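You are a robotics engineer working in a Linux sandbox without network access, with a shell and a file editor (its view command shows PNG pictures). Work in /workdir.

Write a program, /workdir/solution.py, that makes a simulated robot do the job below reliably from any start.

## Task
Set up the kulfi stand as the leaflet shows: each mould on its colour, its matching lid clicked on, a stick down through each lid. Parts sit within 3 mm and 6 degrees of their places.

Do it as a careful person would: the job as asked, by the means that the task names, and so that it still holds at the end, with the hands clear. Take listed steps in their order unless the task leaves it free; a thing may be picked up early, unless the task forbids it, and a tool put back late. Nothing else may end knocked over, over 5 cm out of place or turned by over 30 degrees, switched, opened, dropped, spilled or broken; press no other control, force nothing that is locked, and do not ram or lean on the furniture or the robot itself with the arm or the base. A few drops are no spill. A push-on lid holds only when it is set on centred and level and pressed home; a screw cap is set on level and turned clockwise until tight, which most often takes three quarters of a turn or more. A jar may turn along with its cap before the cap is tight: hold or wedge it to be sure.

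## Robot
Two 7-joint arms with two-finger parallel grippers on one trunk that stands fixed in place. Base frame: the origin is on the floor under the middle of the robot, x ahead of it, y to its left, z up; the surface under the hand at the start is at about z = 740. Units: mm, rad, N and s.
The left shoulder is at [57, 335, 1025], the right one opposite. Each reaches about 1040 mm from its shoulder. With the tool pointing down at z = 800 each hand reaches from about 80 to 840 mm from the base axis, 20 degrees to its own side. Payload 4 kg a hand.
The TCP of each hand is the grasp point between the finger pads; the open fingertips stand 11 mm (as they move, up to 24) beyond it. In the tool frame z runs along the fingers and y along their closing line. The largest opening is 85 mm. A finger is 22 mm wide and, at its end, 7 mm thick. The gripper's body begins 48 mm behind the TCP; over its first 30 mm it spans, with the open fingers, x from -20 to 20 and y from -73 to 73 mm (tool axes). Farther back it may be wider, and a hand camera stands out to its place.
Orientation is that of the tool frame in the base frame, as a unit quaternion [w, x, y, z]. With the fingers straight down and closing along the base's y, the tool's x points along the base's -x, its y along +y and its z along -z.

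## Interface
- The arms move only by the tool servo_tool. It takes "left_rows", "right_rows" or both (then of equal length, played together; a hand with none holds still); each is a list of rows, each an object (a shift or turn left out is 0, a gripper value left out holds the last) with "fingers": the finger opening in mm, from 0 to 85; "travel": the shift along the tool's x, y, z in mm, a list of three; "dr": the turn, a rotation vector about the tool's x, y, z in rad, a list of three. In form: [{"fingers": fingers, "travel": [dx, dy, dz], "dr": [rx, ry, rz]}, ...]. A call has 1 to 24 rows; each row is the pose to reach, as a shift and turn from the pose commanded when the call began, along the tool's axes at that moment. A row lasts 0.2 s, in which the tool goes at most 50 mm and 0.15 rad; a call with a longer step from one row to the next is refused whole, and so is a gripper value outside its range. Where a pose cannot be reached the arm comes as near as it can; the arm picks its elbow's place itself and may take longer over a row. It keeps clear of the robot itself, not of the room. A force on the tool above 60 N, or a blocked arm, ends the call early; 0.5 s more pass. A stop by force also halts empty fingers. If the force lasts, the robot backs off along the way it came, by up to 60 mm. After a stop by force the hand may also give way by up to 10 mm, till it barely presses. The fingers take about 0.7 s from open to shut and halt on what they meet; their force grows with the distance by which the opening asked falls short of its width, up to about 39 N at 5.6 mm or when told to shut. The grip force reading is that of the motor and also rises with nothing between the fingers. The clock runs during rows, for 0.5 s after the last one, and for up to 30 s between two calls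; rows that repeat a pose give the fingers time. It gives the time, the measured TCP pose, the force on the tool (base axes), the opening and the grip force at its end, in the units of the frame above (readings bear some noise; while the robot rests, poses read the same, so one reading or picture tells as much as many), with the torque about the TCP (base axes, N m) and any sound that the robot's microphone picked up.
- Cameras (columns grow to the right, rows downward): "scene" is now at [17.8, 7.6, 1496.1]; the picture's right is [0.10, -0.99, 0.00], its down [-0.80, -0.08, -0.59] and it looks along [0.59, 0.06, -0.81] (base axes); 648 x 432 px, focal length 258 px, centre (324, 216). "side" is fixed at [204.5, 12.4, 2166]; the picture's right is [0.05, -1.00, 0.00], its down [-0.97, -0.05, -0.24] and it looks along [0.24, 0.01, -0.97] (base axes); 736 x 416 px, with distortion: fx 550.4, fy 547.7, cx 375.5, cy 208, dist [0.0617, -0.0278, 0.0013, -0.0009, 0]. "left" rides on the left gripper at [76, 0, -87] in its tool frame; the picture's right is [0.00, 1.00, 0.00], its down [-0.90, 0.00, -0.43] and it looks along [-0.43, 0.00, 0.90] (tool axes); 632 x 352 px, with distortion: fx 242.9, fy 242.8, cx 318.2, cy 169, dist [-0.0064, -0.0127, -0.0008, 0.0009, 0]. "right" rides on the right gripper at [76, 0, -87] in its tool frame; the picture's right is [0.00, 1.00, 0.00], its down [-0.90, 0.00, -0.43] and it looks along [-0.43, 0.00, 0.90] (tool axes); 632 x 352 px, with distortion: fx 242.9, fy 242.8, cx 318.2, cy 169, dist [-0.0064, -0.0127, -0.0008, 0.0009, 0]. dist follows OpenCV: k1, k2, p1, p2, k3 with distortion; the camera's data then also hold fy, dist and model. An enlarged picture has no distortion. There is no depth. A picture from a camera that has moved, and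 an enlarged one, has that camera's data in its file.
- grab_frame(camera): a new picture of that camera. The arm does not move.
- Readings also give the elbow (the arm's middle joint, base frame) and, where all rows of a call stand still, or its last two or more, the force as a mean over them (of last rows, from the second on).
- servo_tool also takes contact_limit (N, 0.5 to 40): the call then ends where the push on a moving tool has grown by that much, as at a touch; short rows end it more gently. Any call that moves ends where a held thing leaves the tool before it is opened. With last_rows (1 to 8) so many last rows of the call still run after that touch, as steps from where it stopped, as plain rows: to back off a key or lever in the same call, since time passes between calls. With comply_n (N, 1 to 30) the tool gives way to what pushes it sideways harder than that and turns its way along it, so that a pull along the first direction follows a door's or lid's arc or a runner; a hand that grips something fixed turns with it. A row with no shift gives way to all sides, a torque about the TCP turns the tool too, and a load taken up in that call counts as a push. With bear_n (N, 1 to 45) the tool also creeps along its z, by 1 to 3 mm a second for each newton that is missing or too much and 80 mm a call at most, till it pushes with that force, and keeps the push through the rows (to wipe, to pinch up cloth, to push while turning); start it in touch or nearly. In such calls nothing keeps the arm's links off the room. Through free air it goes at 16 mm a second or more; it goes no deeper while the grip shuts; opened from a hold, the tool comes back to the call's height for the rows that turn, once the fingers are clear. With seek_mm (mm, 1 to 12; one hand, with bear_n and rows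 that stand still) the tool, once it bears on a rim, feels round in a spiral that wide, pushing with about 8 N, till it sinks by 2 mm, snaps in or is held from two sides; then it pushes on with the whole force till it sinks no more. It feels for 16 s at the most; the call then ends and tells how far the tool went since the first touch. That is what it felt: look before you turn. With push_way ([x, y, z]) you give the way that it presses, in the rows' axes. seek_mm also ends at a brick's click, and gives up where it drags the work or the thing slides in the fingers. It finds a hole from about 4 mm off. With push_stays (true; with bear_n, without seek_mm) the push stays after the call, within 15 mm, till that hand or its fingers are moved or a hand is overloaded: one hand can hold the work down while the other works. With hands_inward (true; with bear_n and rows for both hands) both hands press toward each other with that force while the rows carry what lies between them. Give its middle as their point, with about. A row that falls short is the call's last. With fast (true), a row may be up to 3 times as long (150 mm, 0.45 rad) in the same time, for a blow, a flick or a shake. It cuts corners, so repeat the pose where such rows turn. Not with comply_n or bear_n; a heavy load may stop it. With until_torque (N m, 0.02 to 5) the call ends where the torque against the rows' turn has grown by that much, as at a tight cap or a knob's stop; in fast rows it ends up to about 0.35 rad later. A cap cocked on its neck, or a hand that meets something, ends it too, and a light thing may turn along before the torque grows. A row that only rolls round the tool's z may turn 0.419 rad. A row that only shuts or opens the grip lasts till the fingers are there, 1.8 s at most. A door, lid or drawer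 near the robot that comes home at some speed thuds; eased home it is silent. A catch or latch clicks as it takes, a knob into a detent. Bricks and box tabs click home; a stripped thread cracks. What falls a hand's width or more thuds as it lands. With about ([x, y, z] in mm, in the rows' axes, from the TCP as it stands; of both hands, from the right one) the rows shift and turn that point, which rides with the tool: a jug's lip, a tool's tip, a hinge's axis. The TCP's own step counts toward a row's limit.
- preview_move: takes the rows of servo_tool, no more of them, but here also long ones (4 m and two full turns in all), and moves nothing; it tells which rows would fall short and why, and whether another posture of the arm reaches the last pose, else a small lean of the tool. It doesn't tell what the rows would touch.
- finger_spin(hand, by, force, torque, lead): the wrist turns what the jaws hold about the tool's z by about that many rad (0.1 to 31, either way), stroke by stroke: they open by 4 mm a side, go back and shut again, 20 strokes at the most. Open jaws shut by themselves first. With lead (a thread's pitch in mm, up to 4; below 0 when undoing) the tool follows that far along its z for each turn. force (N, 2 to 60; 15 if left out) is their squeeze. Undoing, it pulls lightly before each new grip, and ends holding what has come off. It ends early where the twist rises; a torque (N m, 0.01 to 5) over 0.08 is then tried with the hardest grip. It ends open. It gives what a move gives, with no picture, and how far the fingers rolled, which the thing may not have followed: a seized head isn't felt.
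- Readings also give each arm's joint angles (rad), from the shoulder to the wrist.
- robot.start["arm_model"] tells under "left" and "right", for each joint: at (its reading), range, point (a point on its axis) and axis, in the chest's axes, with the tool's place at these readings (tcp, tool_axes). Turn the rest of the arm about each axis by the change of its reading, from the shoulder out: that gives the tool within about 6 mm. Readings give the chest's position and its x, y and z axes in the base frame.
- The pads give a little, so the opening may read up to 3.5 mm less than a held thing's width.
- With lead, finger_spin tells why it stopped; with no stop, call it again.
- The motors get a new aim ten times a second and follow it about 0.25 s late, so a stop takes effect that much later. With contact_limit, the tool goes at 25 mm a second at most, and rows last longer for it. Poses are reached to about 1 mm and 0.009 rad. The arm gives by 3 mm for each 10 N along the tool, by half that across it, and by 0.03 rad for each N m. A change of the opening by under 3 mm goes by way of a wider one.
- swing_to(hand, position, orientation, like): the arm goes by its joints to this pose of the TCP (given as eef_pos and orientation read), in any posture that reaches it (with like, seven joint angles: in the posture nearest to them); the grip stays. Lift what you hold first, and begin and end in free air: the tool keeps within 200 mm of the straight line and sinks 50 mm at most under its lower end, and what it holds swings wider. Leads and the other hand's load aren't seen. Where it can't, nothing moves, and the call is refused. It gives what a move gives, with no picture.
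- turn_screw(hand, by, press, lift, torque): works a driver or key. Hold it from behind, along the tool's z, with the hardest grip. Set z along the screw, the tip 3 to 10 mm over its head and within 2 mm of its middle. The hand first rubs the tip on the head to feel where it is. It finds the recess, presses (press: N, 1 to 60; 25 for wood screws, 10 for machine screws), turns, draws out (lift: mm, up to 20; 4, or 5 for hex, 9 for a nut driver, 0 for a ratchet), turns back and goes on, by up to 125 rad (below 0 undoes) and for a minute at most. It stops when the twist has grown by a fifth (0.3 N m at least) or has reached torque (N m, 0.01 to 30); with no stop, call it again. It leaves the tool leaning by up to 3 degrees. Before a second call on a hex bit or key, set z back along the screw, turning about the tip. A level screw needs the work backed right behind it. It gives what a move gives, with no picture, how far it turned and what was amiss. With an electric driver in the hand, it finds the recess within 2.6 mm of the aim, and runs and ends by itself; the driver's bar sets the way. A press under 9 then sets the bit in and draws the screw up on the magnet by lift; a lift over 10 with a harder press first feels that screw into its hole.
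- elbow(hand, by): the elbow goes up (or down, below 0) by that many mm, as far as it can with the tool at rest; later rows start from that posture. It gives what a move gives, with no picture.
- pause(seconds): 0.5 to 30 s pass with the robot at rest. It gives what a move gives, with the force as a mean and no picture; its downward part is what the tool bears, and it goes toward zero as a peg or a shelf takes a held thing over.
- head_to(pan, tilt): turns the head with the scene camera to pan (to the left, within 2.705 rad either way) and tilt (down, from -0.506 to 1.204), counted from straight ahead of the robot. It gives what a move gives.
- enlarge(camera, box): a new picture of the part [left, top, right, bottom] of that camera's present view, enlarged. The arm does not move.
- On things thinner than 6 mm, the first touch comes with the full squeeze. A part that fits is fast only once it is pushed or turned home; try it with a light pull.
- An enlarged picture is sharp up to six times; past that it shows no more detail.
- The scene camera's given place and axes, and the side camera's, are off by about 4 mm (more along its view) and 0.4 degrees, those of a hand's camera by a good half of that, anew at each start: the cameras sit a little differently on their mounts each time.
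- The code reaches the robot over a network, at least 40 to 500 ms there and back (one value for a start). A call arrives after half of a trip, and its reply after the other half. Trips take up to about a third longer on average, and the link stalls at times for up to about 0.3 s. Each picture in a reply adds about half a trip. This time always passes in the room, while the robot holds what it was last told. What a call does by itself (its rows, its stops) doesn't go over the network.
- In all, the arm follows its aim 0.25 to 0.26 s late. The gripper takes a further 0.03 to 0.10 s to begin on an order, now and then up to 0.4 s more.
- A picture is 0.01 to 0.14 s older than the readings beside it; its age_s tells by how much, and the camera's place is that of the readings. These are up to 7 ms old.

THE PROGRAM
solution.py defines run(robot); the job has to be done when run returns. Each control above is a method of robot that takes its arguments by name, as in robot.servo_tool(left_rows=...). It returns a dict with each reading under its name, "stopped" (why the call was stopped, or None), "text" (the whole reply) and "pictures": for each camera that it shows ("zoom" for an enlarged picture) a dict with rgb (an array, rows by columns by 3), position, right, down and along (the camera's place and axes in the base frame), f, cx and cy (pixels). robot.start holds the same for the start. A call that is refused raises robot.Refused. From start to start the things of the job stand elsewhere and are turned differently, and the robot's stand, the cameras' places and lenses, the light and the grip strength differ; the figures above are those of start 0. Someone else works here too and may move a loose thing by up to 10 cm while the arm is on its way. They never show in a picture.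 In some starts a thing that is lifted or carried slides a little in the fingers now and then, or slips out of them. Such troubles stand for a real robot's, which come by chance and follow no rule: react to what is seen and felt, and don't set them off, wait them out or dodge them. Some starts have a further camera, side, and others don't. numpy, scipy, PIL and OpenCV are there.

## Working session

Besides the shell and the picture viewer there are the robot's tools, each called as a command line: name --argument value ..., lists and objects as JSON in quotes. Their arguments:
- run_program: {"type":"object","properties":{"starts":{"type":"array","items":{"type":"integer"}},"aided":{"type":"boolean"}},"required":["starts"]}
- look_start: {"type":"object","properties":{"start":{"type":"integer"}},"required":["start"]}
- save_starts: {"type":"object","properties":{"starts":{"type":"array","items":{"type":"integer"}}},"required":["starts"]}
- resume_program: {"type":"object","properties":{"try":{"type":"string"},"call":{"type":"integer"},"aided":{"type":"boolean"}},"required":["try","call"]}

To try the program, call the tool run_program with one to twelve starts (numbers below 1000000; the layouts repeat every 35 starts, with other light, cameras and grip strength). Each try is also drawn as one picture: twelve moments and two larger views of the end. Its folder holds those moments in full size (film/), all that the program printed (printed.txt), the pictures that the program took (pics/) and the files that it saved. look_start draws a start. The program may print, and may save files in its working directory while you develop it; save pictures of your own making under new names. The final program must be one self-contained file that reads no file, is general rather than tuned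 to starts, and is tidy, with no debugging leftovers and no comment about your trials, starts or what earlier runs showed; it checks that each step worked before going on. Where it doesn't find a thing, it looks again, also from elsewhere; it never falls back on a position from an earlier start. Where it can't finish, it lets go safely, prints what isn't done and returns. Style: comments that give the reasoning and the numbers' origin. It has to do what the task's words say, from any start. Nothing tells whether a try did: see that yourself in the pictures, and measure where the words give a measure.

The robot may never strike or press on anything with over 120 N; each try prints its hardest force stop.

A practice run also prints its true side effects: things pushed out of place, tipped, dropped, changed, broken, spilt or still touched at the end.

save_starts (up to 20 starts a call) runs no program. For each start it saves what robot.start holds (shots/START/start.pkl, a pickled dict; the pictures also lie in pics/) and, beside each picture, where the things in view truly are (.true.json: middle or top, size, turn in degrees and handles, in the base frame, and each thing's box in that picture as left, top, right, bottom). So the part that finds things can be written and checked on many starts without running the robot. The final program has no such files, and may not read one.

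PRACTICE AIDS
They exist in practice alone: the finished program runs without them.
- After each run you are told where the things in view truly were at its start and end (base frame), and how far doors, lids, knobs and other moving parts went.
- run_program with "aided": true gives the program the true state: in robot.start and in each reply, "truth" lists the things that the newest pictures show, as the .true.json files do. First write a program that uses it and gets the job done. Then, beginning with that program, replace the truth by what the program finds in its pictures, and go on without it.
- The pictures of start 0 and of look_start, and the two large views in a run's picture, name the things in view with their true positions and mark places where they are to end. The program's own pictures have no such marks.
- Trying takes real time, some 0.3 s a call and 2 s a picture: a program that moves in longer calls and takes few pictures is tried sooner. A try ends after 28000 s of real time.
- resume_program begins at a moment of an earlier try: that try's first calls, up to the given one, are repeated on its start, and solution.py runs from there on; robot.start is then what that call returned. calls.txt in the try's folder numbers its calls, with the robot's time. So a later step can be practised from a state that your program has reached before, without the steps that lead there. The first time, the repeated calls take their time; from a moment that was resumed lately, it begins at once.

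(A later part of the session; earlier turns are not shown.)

```bash
cd /workdir/dev && cat p4_scene.py
```

```text
# ---------------------------------------------------------------------------
# The table and what stands on it
# ---------------------------------------------------------------------------

OFF_MM, OFF_RAD = 3.0, np.radians(6)   # what the task allows
WELL_MM = 2.2                          # that, less the error of measuring
LOW = TABLE + STAND_T + POST_H - 1     # what is no higher can get under the holder


class Relief:
    """Heights of what stands on the table, on a grid of 2 mm."""
    CELL, CORNER, SIZE = 2.0, np.array([0.0, -1000.0]), (650, 1000)

    def __init__(self, blocks):
        height = np.full(self.SIZE, TABLE, np.float32)
        for block in sorted(blocks, key=lambda block: block[:, 2].max()):
            cells = ((block[:, :2] - self.CORNER) / self.CELL).round().astype(np.int32)
            cv2.fillConvexPoly(height, cv2.convexHull(cells[:, ::-1].copy()), float(block[:, 2].max()))
        self._grown = {0: height}

    def read(self, grid, points):
        cells = ((points[..., :2] - self.CORNER) / self.CELL).round().astype(int)
        cells = np.clip(cells, 0, np.subtract(self.SIZE, 1))
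        return grid[cells[..., 0], cells[..., 1]]

    def under(self, points, margin=0):
        """The greatest height within `margin` mm of each point."""
        if margin not in self._grown:
            size = 2 * int(margin / self.CELL) + 1
            shape = cv2.MORPH_ELLIPSE if margin <= 30 else cv2.MORPH_RECT   # a wide disc takes long
            self._grown[margin] = cv2.dilate(self._grown[0], cv2.getStructuringElement(shape, (size, size)))
        return self.read(self._grown[margin], points)

    def lift(self, points, margin):
        """How far the points must rise to be above all that; below 0 if they have room to spare."""
        return float((self.under(points, margin) - points[..., 2]).max())

    def elbow_room(self, points):
        """How far bare table extends round each point."""
        bare = (self._grown[0] <= TABLE).astype(np.uint8)
        return self.CELL * self.read(cv2.distanceTransform(bare, cv2.DIST_L2, 5), points)


class Solids:
    """Convex blocks as they are: unlike a relief, they leave room under the holder."""
    NEAR = 10.0

    def __init__(self, blocks):
        self.blocks = [(block.min(0) - self.NEAR, block.max(0) + self.NEAR, ConvexHull(block).equations)
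                       for block in blocks]

    def room(self, points):
        """About the least distance from the points to the blocks, if less than NEAR; below 0 within one."""
        room = self.NEAR
        for low, high, planes in self.blocks:
            near = points[((points > low) & (points < high)).all(1)]
            room = (near @ planes[:, :3].T + planes[:, 3]).max(1).min(initial=room)
        return room


class Thing:
    """pose is where it was last seen, or None. A part has a seat on the stand, and is done when in it."""

    def __init__(self, name, shape, seat=None, base=None):
        self.name, self.shape, self.seat = name, shape, seat
        self.base = base       # the part that has to be in place before it
        self.socket = None     # y of the socket that a stick is taken to stand in
        self.astray = None     # about where it fell or was missed; it may rest anyhow near there
        self.clicked = False   # a lid that is fast on its mould
        self.botched = []      # the holds with which the fingers have missed it
        self.pose, self.done, self.tries, self.misses = None, False, 0, 0

    def blocks(self):
        return [] if self.pose is None else [self.pose(block) for block in self.shape.blocks]

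    @property
    def middle(self):
        return self.pose(self.shape.middle)

    @property
    def body(self):
        return self.pose(self.shape.body)

    def lose(self):
        self.astray, self.pose, self.socket, self.done = self.middle, None, None, False


def lying(heading, slope, height):
    """A round thing on its side, its axis rising by slope, its foot's middle at that height."""
    return along([0, 0, height], turn(heading * UP) @ [np.cos(slope), 0, np.sin(slope)])


def tipped(pose, about, rotvec):
    """The pose, turned about a point of its own."""
    R = turn(rotvec) @ pose.R
    return Pose(pose(about) - R @ about, R)


def directions(n):
    """So many directions spread evenly over the sphere (a Fibonacci spiral), the upward ones first."""
    z, spin = np.linspace(1, -1, n), np.arange(n) * np.pi * (3 - np.sqrt(5))
    return np.stack([np.sqrt(1 - z * z) * np.cos(spin), np.sqrt(1 - z * z) * np.sin(spin), z], 1)


def distinct(shape, scored, count):
    """The best few of (score, pose) that are not nearly the same."""
    poses = []
    for _, pose in sorted(scored, key=lambda item: -item[0]):
        if len(poses) < count and all(np.linalg.norm(pose(shape.middle) - other(shape.middle)) > 20
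                                      or abs(pose(shape.body) - other(shape.body)).max() > 25 for other in poses):
            poses.append(pose)
    return poses


class Scene:
    # Reaches of a fit (mm): they start at the likely error of the guess and end near a pixel's size.
    FROM_AFAR, FROM_NEAR, FINE = (9, 6, 4, 2.5, 2), (8, 5, 3, 1.5, 0.8, 0.6), (4, 3, 1.5, 0.8, 0.6)

    def __init__(self):
        self.stand, self.leaflet = Thing("stand", Stand()), Thing("leaflet", Leaflet())
        self.boards = [Thing("board with sockets", Board(SOCKET_X, SOCKET_R, SOCKET_H)),
                       Thing("board with rings", Board(BOARD_RING_X, BOARD_RING_R, BOARD_RING_H))]
        self.holder = Thing("holder", Holder(), Pose([0, 0, POST_H + HOLDER_T]))
        self.moulds, self.lids, self.sticks = [], [], []
        for colour, x, socket in zip(COLOURS, SEATS, BOARD_ROW):
            self.moulds.append(Thing(f"{colour} mould", Mould(colour), Pose([x, 0, 0]), self.holder))
            self.lids.append(Thing(f"{colour} lid", Lid(colour), Pose([x, 0, LID_SEAT]), self.moulds[-1]))
            self.sticks.append(Thing(f"stick for the {colour} mould", Stick(), Pose([x, 0, STICK_SEAT]), self.lids[-1]))
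            self.sticks[-1].socket = socket
        self.steps = [[self.holder], self.moulds, self.lids, self.sticks]   # as the leaflet numbers them
        self.parts = sum(self.steps, [])
        self.things = [self.stand, self.leaflet] + self.boards + self.parts

    # -- What is where -------------------------------------------------------

    def home(self, part):
        return self.stand.pose * part.seat

    def offset(self, part):
        return part.middle - self.home(part)(part.shape.middle)

    def is_home(self, part, mm=OFF_MM):
        spin = abs(np.sin(part.pose.yaw - self.stand.pose.yaw)) if part is self.holder else 0
        return np.linalg.norm(self.offset(part)) < mm and max(part.pose.tilt, spin) < OFF_RAD

    def blocks(self, but=(), tops=(0, np.inf)):
        """Of all things but these, the blocks whose tops are within that range of heights."""
        return [block for thing in self.things if thing not in but for block in thing.blocks()
                if tops[0] <= block[:, 2].max() < tops[1]]

    def relief(self, but=()):
        return Relief(self.blocks(but))

    def is_roofed(self, part):
        """Whether a part lies under something, so that it can't be lifted."""
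        return part.body[:, 2].max() < LOW and self.relief([part]).lift(part.pose(part.shape.core), 0) > POST_H

    def ground(self, point, margin=0.0):
        """Height of the table or board under a point, or within the margin of it."""
        on_board = any((abs(board.pose.inverse()(point)[:2]) < [BOARD_W + margin, BOARD_L + margin]).all()
                       for board in self.boards if board.pose)
        return TABLE + BOARD_T * on_board

    def move_stand(self, pose):
        """What is on the stand goes with it."""
        for part in self.parts:
            if part.done or part.clicked:
                part.pose = pose * self.stand.pose.inverse() * part.pose
        self.stand.pose = pose

    def rests(self, part, height, steps):
        """The ways in which a part can be put on something flat at this height, with so many headings."""
        headings = np.arange(steps) * TAU / steps
        if part is self.holder:
            return [level([0, 0, height + HOLDER_T], yaw / 2) for yaw in headings]
        if part in self.sticks:
            return [lying(h, slope, height + STICK_R) for slope in (0, 0.5, 1.0) for h in headings]
        slope, radius = (MOULD_SLOPE, MOULD_FOOT_R) if part in self.moulds else (0, LID_R)
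        return [level([0, 0, height])] + [lying(h, slope, height + radius) for h in headings]

    def ways_to_rest(self, thing):
        """The ways in which a thing usually rests, and the grid (mm) to try them on."""
        half_way = TABLE + BOARD_T / 2   # between the table and the boards
        headings = np.arange(48) * TAU / 48
        if thing is self.stand:
            return [level([0, 0, TABLE + STAND_T], yaw) for yaw in headings], 8
        if thing is self.leaflet:
            return [level([0, 0, TABLE], yaw) for yaw in np.arange(-0.36, 0.37, 0.06)], 10
        if thing in self.boards:
            # Sockets and rings are on the sides that face each other: x points to the robot's right.
            return [level([0, 0, TABLE + BOARD_T], -yaw) for yaw in headings[4:21]], 14
        if thing in self.lids:
            return [level([0, 0, half_way])], 4
        if thing in self.sticks:
            return [lying(h, 0, half_way + STICK_R) for h in np.arange(60) * np.pi / 60], 3
        return self.rests(thing, half_way, 24), 5

    def grounded(self, part, pose):
        """One camera tells heights badly, so a part is put down on what lies under it."""
        middle = pose(part.shape.middle)
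        if part in self.lids:   # across a board's edge it leans
            return level([*middle[:2], (self.ground(middle) + self.ground(middle, LID_R)) / 2])
        if part is self.holder:
            return level([*middle[:2], self.ground(middle) + HOLDER_T], pose.yaw)
        if pose.tilt < np.pi / 4:
            return level([*middle[:2], self.ground(middle)])
        heading = np.arctan2(pose.axis[1], pose.axis[0])
        if part in self.sticks:
            return self.draped(part, middle, heading)
        rest = lying(heading, MOULD_SLOPE, self.ground(middle) + MOULD_FOOT_R)
        return rest.shifted((middle - rest(part.shape.middle)) * [1, 1, 0])

    def draped(self, stick, middle, heading):
        """A lying stick rests on the low things under it, with its middle as far down as they let it."""
        low = Relief(self.blocks([stick], (0, LOW)))
        reach, slopes = np.linspace(-1, 1, 68) * STICK_LENGTH / 2, np.linspace(-0.4, 0.4, 161)
        heights = low.under(middle + reach[:, None] * lying(heading, 0, 0).axis)
        middles = (heights - slopes[:, None] * reach).max(1) + STICK_R
        rest = lying(heading, np.arctan(slopes[middles.argmin()]), 0)
        return rest.shifted([*middle[:2], middles.min()] - rest(Stick.middle))

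    def rests_plainly(self, thing):
        """Whether it is in one of the usual ways on the table or a board, as far as is known."""
        if thing not in self.parts or not thing.pose:
            return True
        plain = self.grounded(thing, thing.pose)
        lean = 0.4 if thing in self.lids else 0.11 if thing in self.sticks else 0.06
        return abs(plain(thing.shape.middle) - thing.middle)[2] < 6 and angle_between(plain.axis, thing.pose.axis) < lean

    # -- Measuring -----------------------------------------------------------

    def measure(self, thing, guess, views, reaches, slack=FREE, frame=None, calibrate=None):
        """Fits a thing to the pictures, leaving out what other things hide. Flat bases hide nothing."""
        blocks = [block for other in self.things if other is not thing
                  for block in other.blocks()[other is self.stand or other in self.boards:]]
        for view in views:
            view.screen(blocks, guess(2 * thing.shape.body - thing.shape.middle), 1.0)
        result = fit(thing.shape, guess, views, reaches, slack, frame, calibrate)
        if thing in self.sticks and result.pose.tilt > np.pi / 4 and not frame:
            result = fit(thing.shape, slid_into_place(result.pose, views), views, reaches[1:], slack)
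        for view in views:
            view.screens = []
        return result

    def find_near(self, thing, guess, views):
        """Fits a thing that rests plainly, about as guessed."""
        if thing not in self.parts:
            return self.measure(thing, guess, views, (15, 12) + self.FROM_AFAR, FLAT)
        rough = self.measure(thing, guess, views, self.FROM_AFAR[:3], (30, 30, 3, 0.03, 0.03, 0.5))
        height, lean = (0.7, 0.15) if thing in self.lids else (0.02, 1e-4) if thing in self.sticks else (0.7, 0.02)
        return self.measure(thing, self.grounded(thing, rough.pose), views, self.FROM_AFAR[1:],
                            (30, 30, height, lean, lean, 0.5))

    def measure_closely(self, part, views):
        """Fits a loose part to close-ups."""
        if part in self.sticks:   # too thin for its width to tell its distance
            slack = FLAT if abs(part.pose.axis[2]) < 0.5 else (9, 9, 0.5, 0.02, 0.02, 0.2)
            return self.measure(part, part.pose, views, self.FROM_NEAR, slack)
        found = self.measure(part, part.pose, views, self.FROM_NEAR, (30, 30, 5, 0.2, 0.2, 0.5))
        if part in self.lids and (found.support < 0.85 or found.pose.tilt > 0.06):
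            # A leaning lid has the outline of one that leans the other way, or is upside down.
            flat = level(found.pose(Lid.middle) - Lid.middle)
            guesses = [flat] + [tipped(flat, Lid.middle, lean) for lean in circle(0.3, 0, n=6)]
            guesses += [tipped(guess, Lid.middle, np.pi * guess.R[:, 0]) for guess in guesses + [found.pose]]
            for k, guess in enumerate(guesses):
                if k < 7 or found.support < 0.8:
                    other = self.measure(part, guess, views, self.FROM_NEAR[1:], (9, 9, 5, 0.15, 0.15, 0.5))
                    found = max(found, other, key=lambda f: f.support)
        return found

    def remeasure(self, part, views):
        """Fits a part that was set in its seat. Tells whether the pictures bear that out."""
        if part in self.sticks:
            # It passes through the lid's collar, which leaves it only its height and a little lean.
            collar = part.base.pose(LID_H * UP)
            guess = level([*collar[:2], self.home(part).p[2]])
            found = self.measure(part, guess, views, self.FROM_NEAR, (0.6, 0.6, 4, 0.02, 0.02, 0.1))
        else:
            found = self.measure(part, part.pose, views, self.FROM_NEAR[1:], (4, 4, 2, 0.05, 0.05, 0.05))
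        if found.good():
            part.pose = found.pose
        return found.good()

    def shows_stranger(self, view, point):
        """Whether a patch of a part's colour lies near the point where no known thing is."""
        near = np.zeros_like(view.hidden)
        view.paint(near, circle(100, TABLE + BOARD_T, n=16) + point * [1, 1, 0], 1)
        view.paint(near, self.stand.pose(Stand.body), 0, 6.0)
        for colour in COLOURS:
            patch = ((view.shade("deep " + colour) > 0.5) & (near > view.hidden)).astype(np.uint8)
            for block in self.showing(colour, [thing for thing in self.things if thing.pose]):
                view.paint(patch, block, 0, 9.0)
            if patch.sum() / view.scale(point) ** 2 > 500:   # a quarter of a lid, in square mm
                return True
        return False

    # -- Finding -------------------------------------------------------------

    def showing(self, material, known):
        """Blocks of those known things that could be taken for this material."""
        for other in known:
            if other is self.stand and material in COLOURS:
                x = SEATS[COLOURS.index(material)]
                yield other.pose(box((x - STRIPE_W, x + STRIPE_W), (-STRIPE_L, STRIPE_L), (0, RING_H)))
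            elif (other is self.leaflet or other.shape.material == material
                  or (other is self.stand and material in ("white", "paper"))):
                yield other.body

    def sight(self, shape, view, known):
        """The view, and how much each pixel that no known thing explains looks like the shape's materials."""
        shades = {material: view.shade(material).copy() for material, _ in shape.cores()}
        for material, shade in shades.items():
            for block in self.showing(material, known):
                view.paint(shade, block, 0.3, 3.0)
        return view, shades

    @staticmethod
    def best_of(thing, fits, known):
        """The pose of the best good fit that is not on top of a known thing of the same kind, or None."""
        shape = thing.shape
        twins = [other.middle for other in known
                 if type(other.shape) is type(shape) and other.shape.material == shape.material]
        fits = [f for f in fits if f.good() and all(np.linalg.norm(twin - f.pose(shape.middle)) > 12 for twin in twins)]
        # An upright mould has nearly the outline of one that lies pointing away, and is likelier.
        return max(fits, key=lambda f: f.support + f.fill - 0.03 * f.pose.tilt).pose if fits else None

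    def locate(self, thing, views, known):
        """Looks for a plainly resting thing where it was, and then all over the table. Gives its pose, or None.

        known: the things that have been found in these pictures already."""
        if thing.socket is not None and self.boards[0].pose:
            # From afar the sticks hide one another; the close look before the grip decides.
            return level(self.boards[0].pose([SOCKET_X, thing.socket, 0]))
        found = thing.pose and self.best_of(thing, [self.find_near(thing, thing.pose, views)], known)
        if found:
            return found
        rests, grid = self.ways_to_rest(thing)
        places = lattice(TABLE_X, TABLE_Y, (0, 0), grid)
        spots = [spot for view in views
                 for spot in hunt(thing.shape, [self.sight(thing.shape, view, known)], rests, places, grid)]
        guesses = distinct(thing.shape, spots, 5)
        if thing in self.moulds:
            guesses += distinct(thing.shape, [spot for spot in spots if spot[1].tilt == 0], 1)
        return self.best_of(thing, [self.find_near(thing, guess, views) for guess in guesses], known)

    def locate_freely(self, part, views, spot, radius):
        """Looks for a part that may rest anyhow, on anything near the spot, in views from different sides."""
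        shape, known = part.shape, [thing for thing in self.things if thing.pose and thing is not part]
        if part is self.holder:
            turns = [turn(yaw * UP) @ turn([roll, pitch, 0]) for yaw in np.arange(0, np.pi, np.pi / 24)
                     for pitch in (0, 0.2, -0.2) for roll in (0, 0.6, -0.6)]
        else:
            axes = directions(1200)[:620] if part in self.sticks else directions(100)
            turns = [turn(swing(UP, axis)) for axis in axes]
        grid = 4 if part in self.sticks else 6
        places = lattice(*((c - radius, c + radius) for c in spot[:2]), (TABLE + 3, TABLE + 160), grid)
        # Its middle is at most half its size above whatever bears it.
        places = places[places[:, 2] < self.relief([part]).under(places, 60) + min(70, abs(shape.body).max())]
        spots = hunt(shape, [self.sight(shape, view, known) for view in views],
                     [Pose(-R @ shape.middle, R) for R in turns], places, grid)
        guesses = distinct(shape, spots, 10)
        fits = [self.measure(part, guess, views, self.FROM_AFAR + (1.5, 1.2)) for guess in guesses]
        if part in self.sticks:   # the slope of one that lies in line with the cameras hardly shows
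            fits += [self.find_near(part, self.grounded(part, guess), views) for guess in guesses if guess.axis[2] < 0.5]
        return self.best_of(part, [f for f in fits if f.pose(shape.body)[:, 2].min() > TABLE - 5], known)

    def survey(self, views, things):
        """Brings these things' poses up to date. Gives those that the pictures don't show."""
        known, missing = [thing for thing in self.things if thing.pose and thing not in things], []
        for thing in things:
            pose = self.locate(thing, views, known)
            if not pose:
                missing.append(thing)
                continue
            known.append(thing)
            if thing is not self.stand or not thing.pose:
                thing.pose = pose
            elif abs(pose(thing.shape.body) - thing.body).max() > 8:
                self.move_stand(pose)   # short of that, the hand cameras know better
            if thing is self.boards[1] and self.boards[0].pose and self.boards[0].pose.p[1] < pose.p[1]:
                self.boards[0].pose, thing.pose = pose, self.boards[0].pose
        return missing
```

```bash
cd /workdir/dev && cat p5_plan.py
```

```text
# ---------------------------------------------------------------------------
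# Choosing a grip
# ---------------------------------------------------------------------------

def sprinkle(blocks, spacing):
    """The corners of blocks, and points about `spacing` apart on their edges and diagonals."""
    points = []
    for block in blocks:
        t = np.linspace(0, 1, int(np.ptp(block, axis=0).max() / spacing) + 2)[:, None, None, None]
        points.append((block[:, None] * t + block[None] * (1 - t)).reshape(-1, 3))
    points = np.concatenate(points)
    return np.concatenate(blocks + [points[np.unique((points / spacing).round(), axis=0, return_index=True)[1]]])


@lru_cache(maxsize=None)
def bulk(shape):
    """Points all over a part. The holder's cover its holes too, which may have fallen over something."""
    if isinstance(shape, Holder):
        return lattice((-HOLDER_L, HOLDER_L), (-HOLDER_W, HOLDER_W), (-HOLDER_T, HOLDER_T), HOLDER_T)
    return sprinkle(shape.blocks, 6)


@lru_cache(maxsize=None)
def hand_points(narrow, wide):
    """Points of the fingers, and of the rest of the hand, as it opens from narrow to wide."""
    fingers = [block for width in np.linspace(narrow, wide, 3) for block in finger_blocks(width)]
    return sprinkle(fingers, 4), sprinkle(link_blocks(narrow) + link_blocks(wide) + [PALM] + WRIST_BLOCKS, 12)


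class Handling:
    """How a kind of part is gripped and set in. Every part is gripped across its z axis.

    width      between the fingers
    grip_at    height on the part of the point that is gripped
    depths     how far the fingertips may reach beyond that point, the best first
    shifts     how far that point may lie off the middle of the pads
    leans      angles (degrees) between part and fingers; above 0 its foot is toward the hand camera
    spins      number of turns about its axis that leave the part the same
    play       the gap on either side as the fingers come down
    sight      the hand camera's distance for a close look
    entry      the rise above its seat at which it is clear of the stand
    aside      how far from its seat it waits, so that the camera sees both
    proud      it has gone in when it stops at most this far above its seat"""
    shifts, spins = (0,), 36

    def __init__(self, play=8.0):
        self.opening, self.release = self.width + 2 * play, self.width + 2 * min(play, 5.0)
        self.holds = sorted(self.ways_to_hold(), key=lambda hold: hold[0])

    def hold(self, lean, grip_at, shift, depth):
        """The part's pose in the tool's frame."""
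        R = turn([0, np.radians(lean), 0]) @ pointing_down(0)
        return Pose(np.array([shift, 0, tip_depth(self.width) - depth]) - R @ (grip_at * UP), R)

    def ways_to_hold(self):
        """(cost, hold) for each."""
        for lean, (rank, depth), shift in itertools.product(self.leans, enumerate(self.depths), self.shifts):
            # Leaning away from the camera, a long part hides behind the fingers.
            cost = 0.04 * abs(lean) + 0.04 * max(0, -lean - 8) + 0.4 * rank + 0.05 * abs(shift)
            yield cost, self.hold(lean, self.grip_at, shift, depth)

    def twins(self, pose):
        """Poses in which the part is just as it is in this one, besides those spun about its axis."""
        return [pose]


class HolderHandling(Handling):
    width, grip_at, depths, leans = 2 * HOLDER_W, 0.0, (2.2, 1.0), (0, 5, -5, 15, -15, 25, -25)
    shifts, spins = (0, 30, -30, 62, -62, 95, -95), 2
    sight, entry, aside, proud = 300.0, PIN_TOP - POST_H + 4, 85.0, 3.0

    def hold(self, lean, grip_at, shift, depth):
        """Shifts run along the plate, and depths are those of the fingers' lowest corners."""
        lean_rad = np.radians(lean)
        return super().hold(lean, grip_at, 0, (depth - PAD * abs(np.sin(lean_rad))) / np.cos(lean_rad)) * Pose([shift, 0, 0])


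class MouldHandling(Handling):
    """By the straight band at its mouth: the cone below would squeeze out of the fingers."""
    width, grip_at, depths = 2 * MOULD_R, (MOULD_CONE_H + MOULD_H) / 2, (14, 9, 4)
    leans = (*range(-30, 66, 5), 80, 95, 110, 125, 140, 180)
    sight, entry, aside, proud = 215.0, POST_H + 2 * HOLDER_T + 6, 0.0, 2.5


class ConeHandling(MouldHandling):
    """For a mould that lies with its mouth too near to something. The pads' upper edges bear on the cone."""
    depths, leans = (9, 4), (60, 75, 90, 105, 120)

    def __init__(self, grip_at):
        self.grip_at, self.width = grip_at, 2 * (MOULD_FOOT_R + np.tan(MOULD_SLOPE) * (grip_at + PAD))
        super().__init__(play=4.0)


class LidHandling(Handling):
    width, grip_at, depths = 2 * LID_R, LID_H / 2, (4.2, 3, 1.5, 0, -1.5)
    leans, shifts = (*range(-36, 37, 4), 45, 54, -45, -126, -135, -144, 135, 180), (0, 5, -5)
    sight, entry, aside, proud = 175.0, MOULD_H - LID_SEAT + 4, 52.0, 5.0


class CollarHandling(LidHandling):
    """For a lid with no room round its rim."""
    width, grip_at, depths = 2 * COLLAR_R, (LID_H + COLLAR_TOP) / 2, (3, 1)
    leans, shifts = range(-36, 37, 12), (0, 7, -7)


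class StickHandling(Handling):
    width, grip_at, depths, leans = 2 * STICK_R, STICK_LENGTH - 17, (13,), range(-12, 37, 4)
    sight, entry, aside, proud = 210.0, LID_SEAT + COLLAR_TOP - STICK_SEAT + 12, 70.0, 10.0

    def ways_to_hold(self):
        yield from super().ways_to_hold()
        # Of leaning fingers only the lowest corner gets down to a stick that lies on the table.
        for lean, grip_at, above in itertools.product((35, 40, 45, 50, 55, 60, 90), (124, 108, 68), (1.7, 6)):
            shift, depth = above * np.cos(np.radians(lean)) - PAD, above * np.sin(np.radians(lean))
            cost = 2 + 0.04 * abs(lean - 45) + 0.02 * (124 - grip_at) - 0.1 * above
            yield cost, self.hold(lean, grip_at, shift, depth)

    def twins(self, pose):
        return [pose, tipped(pose, Stick.middle, np.pi * pose.R[:, 0])]


# The first is the one that sets a part in; the others are makeshifts to get it out of a tight spot.
HANDLINGS = {Holder: [HolderHandling(), HolderHandling(3.5)],
             Mould: [MouldHandling(), MouldHandling(3.5), ConeHandling(45), ConeHandling(28), ConeHandling(12)],
             Lid: [LidHandling(), CollarHandling(), LidHandling(3.5)],
             Stick: [StickHandling(), StickHandling(3.0)]}


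def handling_of(part):
    return HANDLINGS[type(part.shape)][0]


def best_tool_pose(arm, handling, hold, pose, rise, opening, relief, like=None, spare=True):
    """Of the tool poses that have the held part at this pose, the one with the most room.

    It must be in reach there and `rise` mm higher. A plan keeps something to `spare`, since the part
    will sit a little otherwise in the fingers. Gives (cost, tool pose); (inf, None) if there is none."""
    spun = pose.R @ turn(np.arange(handling.spins)[:, None] * TAU / handling.spins * UP)
    tool = hold.inverse()
    R, p = spun @ tool.R, pose.p + spun @ tool.p
    # Fingers that close on a slope sweep sideways as they come down.
    usable = (R[:, 2, 2] < -0.35) & (abs(R[:, 2, 1]) < 0.6)
    usable &= arm.reaches(p, R, spare) & arm.reaches(p + rise * UP, R, spare)
    if not usable.any():
        return np.inf, None
    R, p = R[usable], p[usable]
    fingers, body = (points @ R.transpose(0, 2, 1) + p[:, None] for points in hand_points(handling.width, opening))

    def room(points, margin):
        return (points[..., 2] - relief.under(points, margin)).min(1)

    stretch, _, _, roll = arm.posture(p, R)
    cost = (0.01 * np.maximum(stretch - 650, 0) + 0.3 * (roll / np.pi - 1) ** 2 + 5 * abs(R[:, 2, 1])
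            + sum(1.0 * (room(fingers, margin) < 1.2) for margin in (4, 8, 14))
            + sum(0.7 * (room(body, margin) < 10) for margin in (16, 30)))
    if like is not None:
        cost += 0.25 * np.arccos(np.clip((np.einsum("ij,nij->n", like, R) - 1) / 2, -1, 1))
    cramped = (room(fingers, 2) < 1.2) | (room(body, 8) < 6)
    cost[cramped] += np.inf if spare else 3
    cost[(room(fingers, 0) < -1) | (room(body, 4) < 3)] = np.inf
    k = cost.argmin()
    return (cost[k], Pose(p[k], R[k])) if np.isfinite(cost[k]) else (np.inf, None)


class Grip:
    """An arm's hold on a part: `hold` is the part's pose in the tool's frame, `pick` the tool's pose
    as it grips. The part goes to its seat, or to the `wayside` pose on the table to be gripped anew."""

    def __init__(self, arm, part, handling, hold, pick, cost):
        self.arm, self.part, self.handling, self.hold, self.pick = arm, part, handling, hold, pick
        self.way, self.cost, self.wayside, self.troubles = hold, cost, None, 0


def relief_for(scene, part):
    """What the hand must keep off with this part in its seat. The fingers pass close by a lid's own mould."""
    return scene.relief([part, part.base] if part in scene.lids else [part])


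def rise_to_free(part, pose, relief):
    """How far a part has to rise to be out of whatever it stands in."""
    return max(15.0, relief.lift(pose(bulk(part.shape)), 2) + 8)


def grips_on(scene, arms, part, pose, handling, present=None, bound=lambda: np.inf):
    """The grips that can take a part from this pose, as long as they may cost less than bound().

    present: the arm that is over the part already, and is therefore preferred as it stands."""
    at_home = np.linalg.norm(pose.p - scene.home(part).p) < 15
    relief = relief_for(scene, part) if at_home else scene.relief([part])
    rise = rise_to_free(part, pose, relief)
    for own_cost, hold in handling.holds:
        if own_cost >= bound():
            return
        for arm, twin in itertools.product(arms, handling.twins(pose)):
            cost, pick = best_tool_pose(arm, handling, hold, twin, rise + 10, handling.opening, relief,
                                        arm.aim.R if arm is present else None, handling is handling_of(part))
            if pick:
                cost += own_cost + 1.5 * (present not in (None, arm)) + 1.5 * part.botched.count(hold)
                yield Grip(arm, part, handling, hold, pick, cost)


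def plan_direct(scene, arms, part, pose, present=None):
    """The best grip that both takes the part from this pose and sets it in its seat, or None."""
    handling, relief, best = handling_of(part), relief_for(scene, part), None
    for grip in grips_on(scene, arms, part, pose, handling, present, lambda: best.cost if best else np.inf):
        grip.cost += best_tool_pose(grip.arm, handling, grip.hold, scene.home(part), handling.entry + 8,
                                    handling.release, relief)[0]
        if grip.cost < (best.cost if best else np.inf):
            best = grip
    return best


def free_spots(relief, near):
    """A few places on bare table, well within its edges and the arms' reach, the roomiest first."""
    spots = lattice((390, 720), (-450, 450), (0, 0), 30)
    room = relief.elbow_room(spots)
    cost = 0.08 * np.linalg.norm((spots - near)[:, :2], axis=1) - np.minimum(room, 130)
    chosen = []
    for k in np.argsort(cost):
        if len(chosen) < 5 and all(np.linalg.norm(spots[k] - spot) > 130 for spot, _ in chosen):
            chosen.append((spots[k], room[k]))
    return chosen


def plan_detour(scene, arms, grips, onward=True):
    """Picks one of these grips on a part, and a pose on the table in which it can put the part down.

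    onward: a direct grip must be possible from there. Gives the grip, or None."""
    part, handling = grips[0].part, grips[0].handling
    relief, size = scene.relief([part]), np.linalg.norm(part.shape.body - part.shape.middle, axis=1).max()
    for spot, room in free_spots(relief, part.middle):
        options = []
        for rest in scene.rests(part, TABLE, 12):
            pose = rest.shifted(spot - rest(part.shape.middle) * [1, 1, 0])
            topples = part in scene.sticks and pose.axis[2] > 0.1
            crowded = room < size + 10 and relief.lift(pose(bulk(part.shape)), 14) > 4
            if crowded or (topples and onward):
                continue
            costs = [grip.cost + best_tool_pose(grip.arm, handling, grip.hold, pose, 45, handling.release, relief,
                                                spare=onward)[0] for grip in grips]
            if np.isfinite(min(costs)):
                awkward = 2 * (pose.tilt > 0) + 8 * topples * pose.axis[2]
                options.append((min(costs) + awkward, grips[np.argmin(costs)], pose))
        plans = []
        for cost, grip, pose in sorted(options, key=lambda option: option[0]):
            after = plan_direct(scene, arms, part, pose) if onward else grip
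            if after:
                plans.append((cost + after.cost, grip, pose))
            if len(plans) == 4:
                break
        if plans:
            _, grip, pose = min(plans, key=lambda plan: plan[0])
            grip.wayside = pose
            return grip
    return None


def plan_grip(scene, arms, part, present=None):
    """A grip that takes the part to its seat or, failing that, to a better place to start from. Or None."""
    grip = plan_direct(scene, arms, part, part.pose, present)
    if grip:
        return grip
    for handling in HANDLINGS[type(part.shape)]:
        # The cheapest grip for each arm and lean; the others differ only in where the pads touch.
        varied = {}
        for grip in sorted(grips_on(scene, arms, part, part.pose, handling, present), key=lambda grip: grip.cost):
            varied.setdefault((grip.arm, *grip.hold.axis.round(2)), grip)
        grip = varied and plan_detour(scene, arms, list(varied.values())[:14])
        if grip:
            return grip
    return None


# ---------------------------------------------------------------------------
# Dragging a part that no grip gets at
# ---------------------------------------------------------------------------

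def drawn_back(pose):
    """Where the fingers are out from under the holder, at any lean with which they get under it."""
    return pose.shifted(4 * UP - 70 * pose.axis)


def strokes_for(scene, part, lane):
    """(way in the lane's axes, stroke, gain in room) for the ways in which a part can slide into the open."""
    solids, tall = Solids(scene.blocks([part])), Relief(scene.blocks([part], (LOW, np.inf)))
    points = part.pose(bulk(part.shape)) + 2 * UP
    tight = min(0, solids.room(points) - 0.5)
    for way in circle(1, 0, n=12):
        free = list(itertools.takewhile(lambda stroke: solids.room(points + stroke) > tight,
                                        np.arange(0, 141, 10)[:, None] * (lane.R @ way)))
        rooms = [np.minimum(tall.elbow_room(points + stroke), 70).mean() - 0.5 * k for k, stroke in enumerate(free)]
        if max(rooms) > rooms[0] + 3:
            yield way, free[np.argmax(rooms)], max(rooms) - rooms[0]


def plan_drag(scene, arms, part):
    """Shut fingers come down just behind the part, or else on it, and draw it along.

    Gives the arm, the tool's pose as it touches, and the stroke; or None."""
    fingers, body = hand_points(0, 0)
    relief, own, low = scene.relief(), Relief(part.blocks()), Relief(scene.blocks([part], (0, LOW)))
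    overhead = Solids(scene.blocks([part], (LOW, np.inf)))
    rolls = part is not scene.holder and abs(part.pose.axis[2]) < 0.7
    lane = level(part.middle * [1, 1, 0], np.arctan2(*part.pose.axis[1::-1]) if rolls else part.pose.yaw)
    strokes = list(strokes_for(scene, part, lane))
    size = abs(lane.inverse()(part.body)).max(0)[:2]
    x, y = np.meshgrid(*(Relief.CELL * np.arange(-n, n + 1) for n in (size + 28) // Relief.CELL))
    spots, options = lane(np.stack([x, y, 0 * x], -1)), []

    for lean, toward, quarter in itertools.product((0, 0.35, 0.6, 0.85, 1.05), np.arange(12) * TAU / 12, range(4)):
        R = level([0, 0, 0], lane.yaw + toward).R @ turn([0, lean, 0]) @ pointing_down(quarter * TAU / 4)
        if (quarter and not lean) or not strokes or not any(arm.reaches(part.middle, R, False) for arm in arms):
            continue
        tips = fingers @ R.T
        edge = tips[tips[:, 2] < tips[:, 2].min() + 0.1].mean(0)
        # The heights of the fingers' lowest edge at which they touch the part, and what is round it.
        tips = spots[:, :, None] + tips[tips[:, 2] < edge[2] + np.ptp(part.body[:, 2]) + 12] - edge
        on_part, on_ground = ((relief.under(tips) - tips[..., 2]).max(-1) for relief in (own, low))
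        height, surely = np.maximum(on_part, on_ground), ndimage.grey_erosion(on_part, 5)   # even if 4 mm off
        for way, stroke, gain in strokes:
            bite = np.min([ndimage.shift(surely, -k * way[1::-1], order=0, cval=TABLE) for k in (4, 6, 8)], 0) - height
            on_top = surely > np.maximum(on_ground + 3, on_part - 1)
            # A round thing that is drawn sideways rolls out from under fingers that are on it or lean over it.
            rolling = rolls * abs(way[1])
            cost = np.minimum(np.where(bite > 2.5, 1.5 - 0.3 * np.minimum(bite, 5) + 2 * rolling * lean, np.inf),
                              np.where(on_top, 1.5 + 4 * rolls + 9 * rolling, np.inf))
            off_middle = abs(x * way[1] - y * way[0]) / (size @ abs(way[1::-1]) + 6)
            cost += 2 * off_middle + lean - 0.1 * gain
            for first in range(0, x.shape[1], 8):   # the best in each 16 mm along the part
                i, j = np.unravel_index(cost[:, first:first + 8].argmin(), cost[:, first:first + 8].shape)
                k = i, first + j
                if np.isfinite(cost[k]):
                    options.append((cost[k], Pose(spots[k] + height[k] * UP - edge, R), stroke))

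    def has_room(pose):
        return overhead.room(pose(body)) > 5 and overhead.room(pose(fingers)) > 2 and low.lift(pose(body), 4) < -5

    for _, start, stroke in sorted(options, key=lambda option: option[0]):
        poses = [start.shifted(stroke * t) for t in np.linspace(0, 1, 6)] + [start.raised(4), drawn_back(start)]
        if (all(has_room(pose) and low.lift(pose(fingers), 0) < 1.5 for pose in poses)
                and relief.lift(poses[-1](np.r_[fingers, body]), 2) < 0):
            for arm in sorted(arms, key=lambda arm: np.linalg.norm(start.p - arm.shoulder)):
                if all(arm.reaches(pose.p, pose.R, True) for pose in poses):
                    return arm, start, stroke
    return None
```

```bash
cd /workdir/dev && sed -n 1,330p p6_job.py
```

```text
# ---------------------------------------------------------------------------
# Moving about
# ---------------------------------------------------------------------------

CARRY_OVER = TABLE + BOARD_T + MOULD_H + 15   # clears a mould wherever someone may have put it
SIDES = (1.4, 4.8)   # rolls of the last joint from which a hand camera looks left and right


class Mover:
    def __init__(self, robot):
        self.rig, self.scene = Rig(robot), Scene()
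        self.arms = list(self.rig.arms.values())
        self.held = None   # the Grip on the part that is in a hand

    def points_of(self, arm, opening=None):
        """Points of the hand and of what it holds, in the tool's frame."""
        widths = sorted(round(width) for width in (arm.width, arm.width if opening is None else opening))
        points = list(hand_points(*widths))
        if self.held and self.held.arm is arm:
            points.append(self.held.hold(bulk(self.held.part.shape)))
        return np.concatenate(points)

    def obstacles(self):
        return self.scene.relief([self.held.part] if self.held else [])

    def clear_of_things(self, arm, pose, opening=None, gap=8):
        """The pose, raised until hand and load are above everything, and leaned into reach."""
        points, relief = self.points_of(arm, opening), self.obstacles()
        for _ in range(4):
            pose = arm.within_reach(pose)
            pose = pose.raised(max(0.0, relief.lift(pose(points), gap) + gap))
        return pose

    def travel(self, arm, goal, opening=None):
        """Up as far as things call for, across, and straight down."""
        points, relief, start = self.points_of(arm, opening), self.obstacles(), arm.aim
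        far = (np.linalg.norm((goal.p - start.p)[:2]) > 100
               or np.linalg.norm(rotvec_of(start.R.T @ goal.R)) > 0.6)
        # Fast moves cut corners and lag, so long ones get more room.
        margin, gap, floor = (24, 18, CARRY_OVER) if far else (6, 3, TABLE)
        height = 0.0
        for _ in range(4):
            up, over = (arm.within_reach(end.raised(height - end.p[2])) if height > end.p[2] + 0.5 else end
                        for end in (start, goal))
            for pose in [up] + arm.path(up, over, 15):
                short = max(relief.lift(pose(points), margin) + gap, floor - pose(points)[:, 2].min())
                if short > 0:
                    height = max(height, pose.p[2] + short + 1)
        if up is not start:
            arm.go(up)
        arm.go(over, fingers=opening)
        if over is not goal:
            arm.go(goal, step=30)

    def park(self, arm):
        if not arm.is_at(arm.rest):
            self.travel(arm, arm.rest)
            if abs(arm.reading("joint angles")[2]) > 1.5:   # the shoulder has flipped over its top
                arm.take_rest_posture()

    def give_way_to(self, arm):
        """Only one arm is over the table at a time."""
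        for other in self.arms:
            if other is not arm:
                self.park(other)

    def face(self, arm, point, R, distance):
        """Brings the hand camera this far from a point, looking straight at it, with about these tool axes."""
        opening = None if self.held and self.held.arm is arm else 85
        ahead = self.rig.mounts[arm.name](distance * UP)
        for _ in range(3):
            pose = arm.within_reach(Pose(point - R @ ahead, R))
            R = pose.R
        self.give_way_to(arm)
        self.travel(arm, self.clear_of_things(arm, pose, opening, 14), opening)

    def face_from(self, arm, point, roll, distance, lean=0.0):
        """As face(), with the last joint at about this roll, and the fingers leaning away from the robot."""
        outward = unit((point - arm.shoulder) * [1, 1, 0])
        R = turn(lean * np.cross(outward, UP)) @ pointing_down(np.arctan2(outward[1], outward[0]) + roll)
        self.face(arm, point, R, distance)

    def nearest_arm(self, point):
        return min(self.arms, key=lambda arm: np.linalg.norm(point - arm.shoulder))


# ---------------------------------------------------------------------------
# Looking
# ---------------------------------------------------------------------------

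class Observer(Mover):
    def shoot(self, camera, around=None):
        view = self.rig.shoot(camera, around)
        for board in self.scene.boards:
            for block in board.blocks():
                view.paint(view.wooden, block, 1, 2.0)
        return view

    def overview(self):
        """The scene camera's whole picture and three enlarged parts, with the arms out of the way."""
        for arm in self.arms:
            self.park(arm)
        views = [self.shoot("scene")]
        if views[0].camera.table is None:
            views[0].learn_table()
        return views + [self.shoot("scene", box((580,), (y - 340, y + 340), (TABLE,))) for y in (-300, 0, 300)]

    def look_from_both_sides(self, spot, distance, radius, arm=None):
        """Two close-ups of what is within the radius of a spot, some 50 degrees apart."""
        arm, views = arm or self.nearest_arm(spot), []
        roll = arm.posture(arm.aim.p, arm.aim.R)[3]
        for side in sorted(SIDES, key=lambda side: abs(side - roll)):
            self.face_from(arm, spot, side, distance)
            views.append(self.shoot(arm.name, lathe((-25, radius), (25, radius), n=12, at=spot)))
        if views[0].camera.table is None:
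            views[0].learn_table()
        return views

    def survey(self, views=None):
        """Finds all that is loose and rests plainly; the scene camera is too far away to judge the rest."""
        scene = self.scene
        loose = [thing for thing in scene.things if not thing.done and not thing.clicked
                 and scene.rests_plainly(thing) and not (self.held and thing is self.held.part)]
        for thing in scene.survey(views or self.overview(), loose):
            if thing in scene.parts and thing.pose:
                thing.lose()

    def look_for(self, thing, spot):
        """The thing's pose if it is near this spot, else None."""
        scene, radius = self.scene, 190
        spot = np.r_[np.clip(spot[:2], (330, -560), (780, 560)), TABLE + 40]   # where the hands get to
        views = self.look_from_both_sides(spot, 330, radius)
        if thing in scene.parts:
            return scene.locate_freely(thing, views, spot, radius)
        return scene.locate(thing, views, [other for other in scene.things if other.pose and other is not thing])

    def search(self, thing):
        """Looks with a hand camera: where the thing seems to be, where it went astray, and then all over."""
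        scene, visited = self.scene, []
        spots = [thing.pose and thing.middle, thing.astray, scene.stand.pose and scene.stand.middle]
        sweep = [(x, y) for k, y in enumerate((-480, -160, 160, 480)) for x in (400, 700)[::(-1) ** k]]
        for spot in [np.array(spot[:2], float) for spot in spots + sweep if spot is not None]:
            if any(np.linalg.norm(spot - other) < 60 for other in visited):
                continue
            visited.append(spot)
            pose = self.look_for(thing, spot)
            if pose and np.linalg.norm(pose(thing.shape.middle)[:2] - spot) > 130:
                pose = self.look_for(thing, pose(thing.shape.middle))   # it was only at the pictures' edge
            if pose:
                thing.pose, thing.astray = pose, None
                if thing in scene.sticks and scene.rests_plainly(thing):
                    thing.pose = scene.grounded(thing, pose)
                return
        thing.misses += 1
        raise Trouble(f"the {thing.name} is not to be seen")

    def calibrate(self, arm):
        """A camera's mounting error turns with the hand and the stand doesn't: opposite views part the two.
        Near and far views part the error's shift from its turn."""
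        scene, camera, views = self.scene, self.rig.cameras[arm.name], []
        stations = [(SIDES[0], 290, 0), (SIDES[0], 165, 0), (np.pi, 280, 0.45), (SIDES[1], 165, 0), (SIDES[1], 290, 0)]
        for station in stations[::arm.side]:
            self.face_from(arm, scene.stand.pose.p, *station)
            views.append(self.shoot(arm.name, scene.stand.pose(lathe((0, 165), n=16))))
        views[0].learn_table()
        camera.error = np.zeros(6)
        found = scene.measure(scene.stand, scene.stand.pose, views, (9, 6, 4, 2, 1, 1), FLAT,
                              calibrate=(camera, (3, 3, 3, 0.006, 0.006, 0.006)))   # as the cameras are specified
        if found.support < 0.75:
            raise Trouble(f"the {arm.name} camera does not see the stand where it was")
        camera.error = found.error
        return found.pose

    def prepare(self):
        """Finds the things and learns the cameras' errors from the stand."""
        scene = self.scene
        views = self.overview()
        self.survey(views)
        for thing in [scene.stand] + scene.boards:
            if not thing.pose and not thing.misses:
                self.search(thing)
        if not scene.stand.pose:
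            self.search(scene.stand)
        scene.stand.pose = first = self.calibrate(self.arms[1])
        second = self.calibrate(self.arms[0])
        scene.stand.pose = level((first.p + second.p) / 2, first.yaw + wrap(second.yaw - first.yaw) / 2)
        # The stand's place is now known better than the scene camera's own.
        camera = self.rig.cameras["scene"]
        camera.error = scene.measure(scene.stand, scene.stand.pose, views[1:], Scene.FROM_AFAR,
                                     (0.3, 0.3, 0.01, 1e-4, 1e-4, 0.002),
                                     calibrate=(camera, (4, 4, 6, 0.007, 0.007, 0.007))).error
        self.survey(views)

    def close_up(self, arm, points, margin=12):
        return self.shoot(arm.name, np.r_[points - margin, points + margin])

    def look_closely(self, arm, part, sure):
        """Measures a loose part, and what is near it, from the hand that is over it.

        sure: a search has just found it, which counts for more than one poor picture."""
        scene = self.scene
        wide = self.shoot(arm.name)
        found = scene.measure_closely(part, [self.close_up(arm, part.body)])
        if found.good():
            part.pose = found.pose
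        elif not sure:
            part.lose()
            raise Trouble(f"the {part.name} is not where it was")
        for other in scene.moulds + scene.lids:
            if (other is not part and other.pose and scene.rests_plainly(other)
                    and np.linalg.norm(other.middle - part.middle) < 130):
                found = scene.find_near(other, other.pose, [wide])
                if found.good():
                    other.pose = found.pose
        if part.tries <= 2 and scene.shows_stranger(wide, part.middle):
            raise Trouble(f"something new has come near the {part.name}")

    def last_look(self, arm, part, sure):
        """Just before the fingers come down: is it still there? Gives how far it is from where it was seen."""
        found = self.scene.measure(part, part.pose, [self.close_up(arm, part.body)], Scene.FINE,
                                   (2, 2, 0.3, 0.01, 0.01, 0.01))
        if found.good():
            return (found.pose(part.shape.middle) - part.middle) * [1, 1, 0]
        if found.seen >= 20 and not sure:
            part.lose()
            raise Trouble(f"the {part.name} has been moved")
        return np.zeros(3)

    def follow_load(self):
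        """Notes where the held part is now, or that the fingers have shut on nothing."""
        if self.held:
            arm, part = self.held.arm, self.held.part
            part.pose = arm.pose * self.held.hold
            if arm.width < 2.4:   # a stick, less what the pads give
                part.lose()
                self.held = None

    def measure_load(self):
        """The fingers centre a part between them; in their plane it may slide and pivot."""
        grip = self.held
        arm, part = grip.arm, grip.part
        self.follow_load()
        if not self.held:
            raise Trouble(f"the {part.name} has slipped out")
        pads = arm.pose * Pose((tip_depth(arm.width) - 8) * UP)
        guesses = [tipped(part.pose, part.pose.inverse()(pads.p), pivot * pads.R[:, 1])
                   for pivot in (0, 0.12, -0.12, 0.24, -0.24, 0.38, -0.38)]
        sweep = np.concatenate([guess(part.shape.body) for guess in guesses])
        views = [self.close_up(arm, sweep)]
        if part in self.scene.sticks:   # one camera can't tell whether its tip has slid or swung
            views.append(self.shoot("scene", sweep))
        loose_camera = (self.rig.cameras["scene"], (1.2, 1.2, 1.2, 1e-4, 1e-4, 1e-4))   # what calibration leaves
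        while views:
            fits = []
            for guess in guesses:
                fits.append(self.scene.measure(part, guess, views, Scene.FROM_NEAR,
                                               (2.5, 1, 2.5 * len(views), 0.02, 0.12, 0.02), pads, loose_camera))
                if fits[0].good() and fits[0].support > 0.85:
                    break
            found = max(fits, key=lambda f: f.support ** 2 * f.seen * (1 + f.fill))
            if found.good():
                part.pose, grip.hold = found.pose, arm.pose.inverse() * found.pose
                return
            views.pop()
        raise Trouble(f"the {part.name} does not sit in the fingers as it did")

    def measure_stand(self, views):
        """The stand's pose as these pictures have it. The calibration knows better, unless two agree that it has moved."""
        scene = self.scene
        found = scene.measure(scene.stand, scene.stand.pose, views, (6,) + Scene.FINE, (3, 3, 0.02, 1e-4, 1e-4, 0.015))
        if found.seen < 20:
            return scene.stand.pose
        if not found.good():
            raise Trouble("the stand is not where it was")
        ends = box((-SEATS[0], SEATS[0]), (0,), (0,))
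        if len(views) > 1 and found.seen >= 100 and abs(found.pose(ends) - scene.stand.pose(ends)).max() > 1.5:
            scene.move_stand(found.pose)
        return found.pose

    def seat_marks(self, part):
        """Points round what shows where the part goes: the mouth that takes it, or the stripes near by."""
        scene = self.scene
        if part in scene.lids + scene.sticks:
            return part.base.pose(circle(LID_R + 2, MOULD_H if part in scene.lids else LID_H, n=16))
        stripes = [x for x in SEATS if part is scene.holder or abs(x - part.seat.p[0]) < 70]
        return scene.stand.pose(box(np.add.outer(stripes, (-STRIPE_W, STRIPE_W)).ravel(), (-STRIPE_L, STRIPE_L), (0,)))

    def measure_seat(self, arm, part):
        """The pose that the part is to get: by the stand, or by the mouth of the part that takes it."""
        scene, base = self.scene, part.base
        view = self.close_up(arm, self.seat_marks(part))
        if part not in scene.lids + scene.sticks:
            seen = self.measure_stand([view]) * part.seat
            off = seen.p - scene.home(part).p
            # Under the holder little of the stripes shows: a small difference is mostly the picture's.
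            return seen if part is scene.holder or np.linalg.norm(off) > 2.5 else seen.shifted(-2 / 3 * off)
        found = scene.measure(base, base.pose, [view], Scene.FINE, (3, 3, 0.3, 0.015, 0.015, 0.1))
        if not found.good():
            raise Trouble(f"the {base.name} is not where it was")
        base.pose, home = found.pose, scene.home(part)
        return home.shifted((base.pose((MOULD_H if part in scene.lids else LID_H) * UP) - home.p) * [1, 1, 0])

    def check(self, part, arm=None):
        """Looks whether a part sits in its place: at a glance from the arm that let it go, in doubt from two sides."""
        scene = self.scene
        home = scene.home(part)
        top = home(part.shape.body).mean(0)
        if arm:
            self.face(arm, top, arm.aim.R, handling_of(part).sight + 25)
            view = self.close_up(arm, home(part.shape.body))
            # From above, the height of a stick's top is uncertain by some 3 mm; the last inspection sees to that.
            part.done = scene.remeasure(part, [view]) and scene.is_home(part, 5 if part in scene.sticks else WELL_MM)
        if not part.done:
            views = self.look_from_both_sides(top, 250, 150 if part is scene.holder else 110, arm)
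            self.measure_stand(views)
            if not scene.remeasure(part, views) and not part.clicked:
                part.lose()
                raise Trouble(f"the {part.name} is not in its seat")
            part.done = scene.is_home(part, WELL_MM if part.tries < 3 and part not in scene.sticks else OFF_MM)

    def inspect(self):
        """Looks over the whole set, since later steps may have upset earlier ones."""
        scene = self.scene
        views = self.look_from_both_sides(scene.stand.pose(LID_SEAT * UP), 300, 140)
        self.measure_stand(views)
        for part in scene.parts:
            if scene.remeasure(part, views):
                part.done = scene.is_home(part)
```

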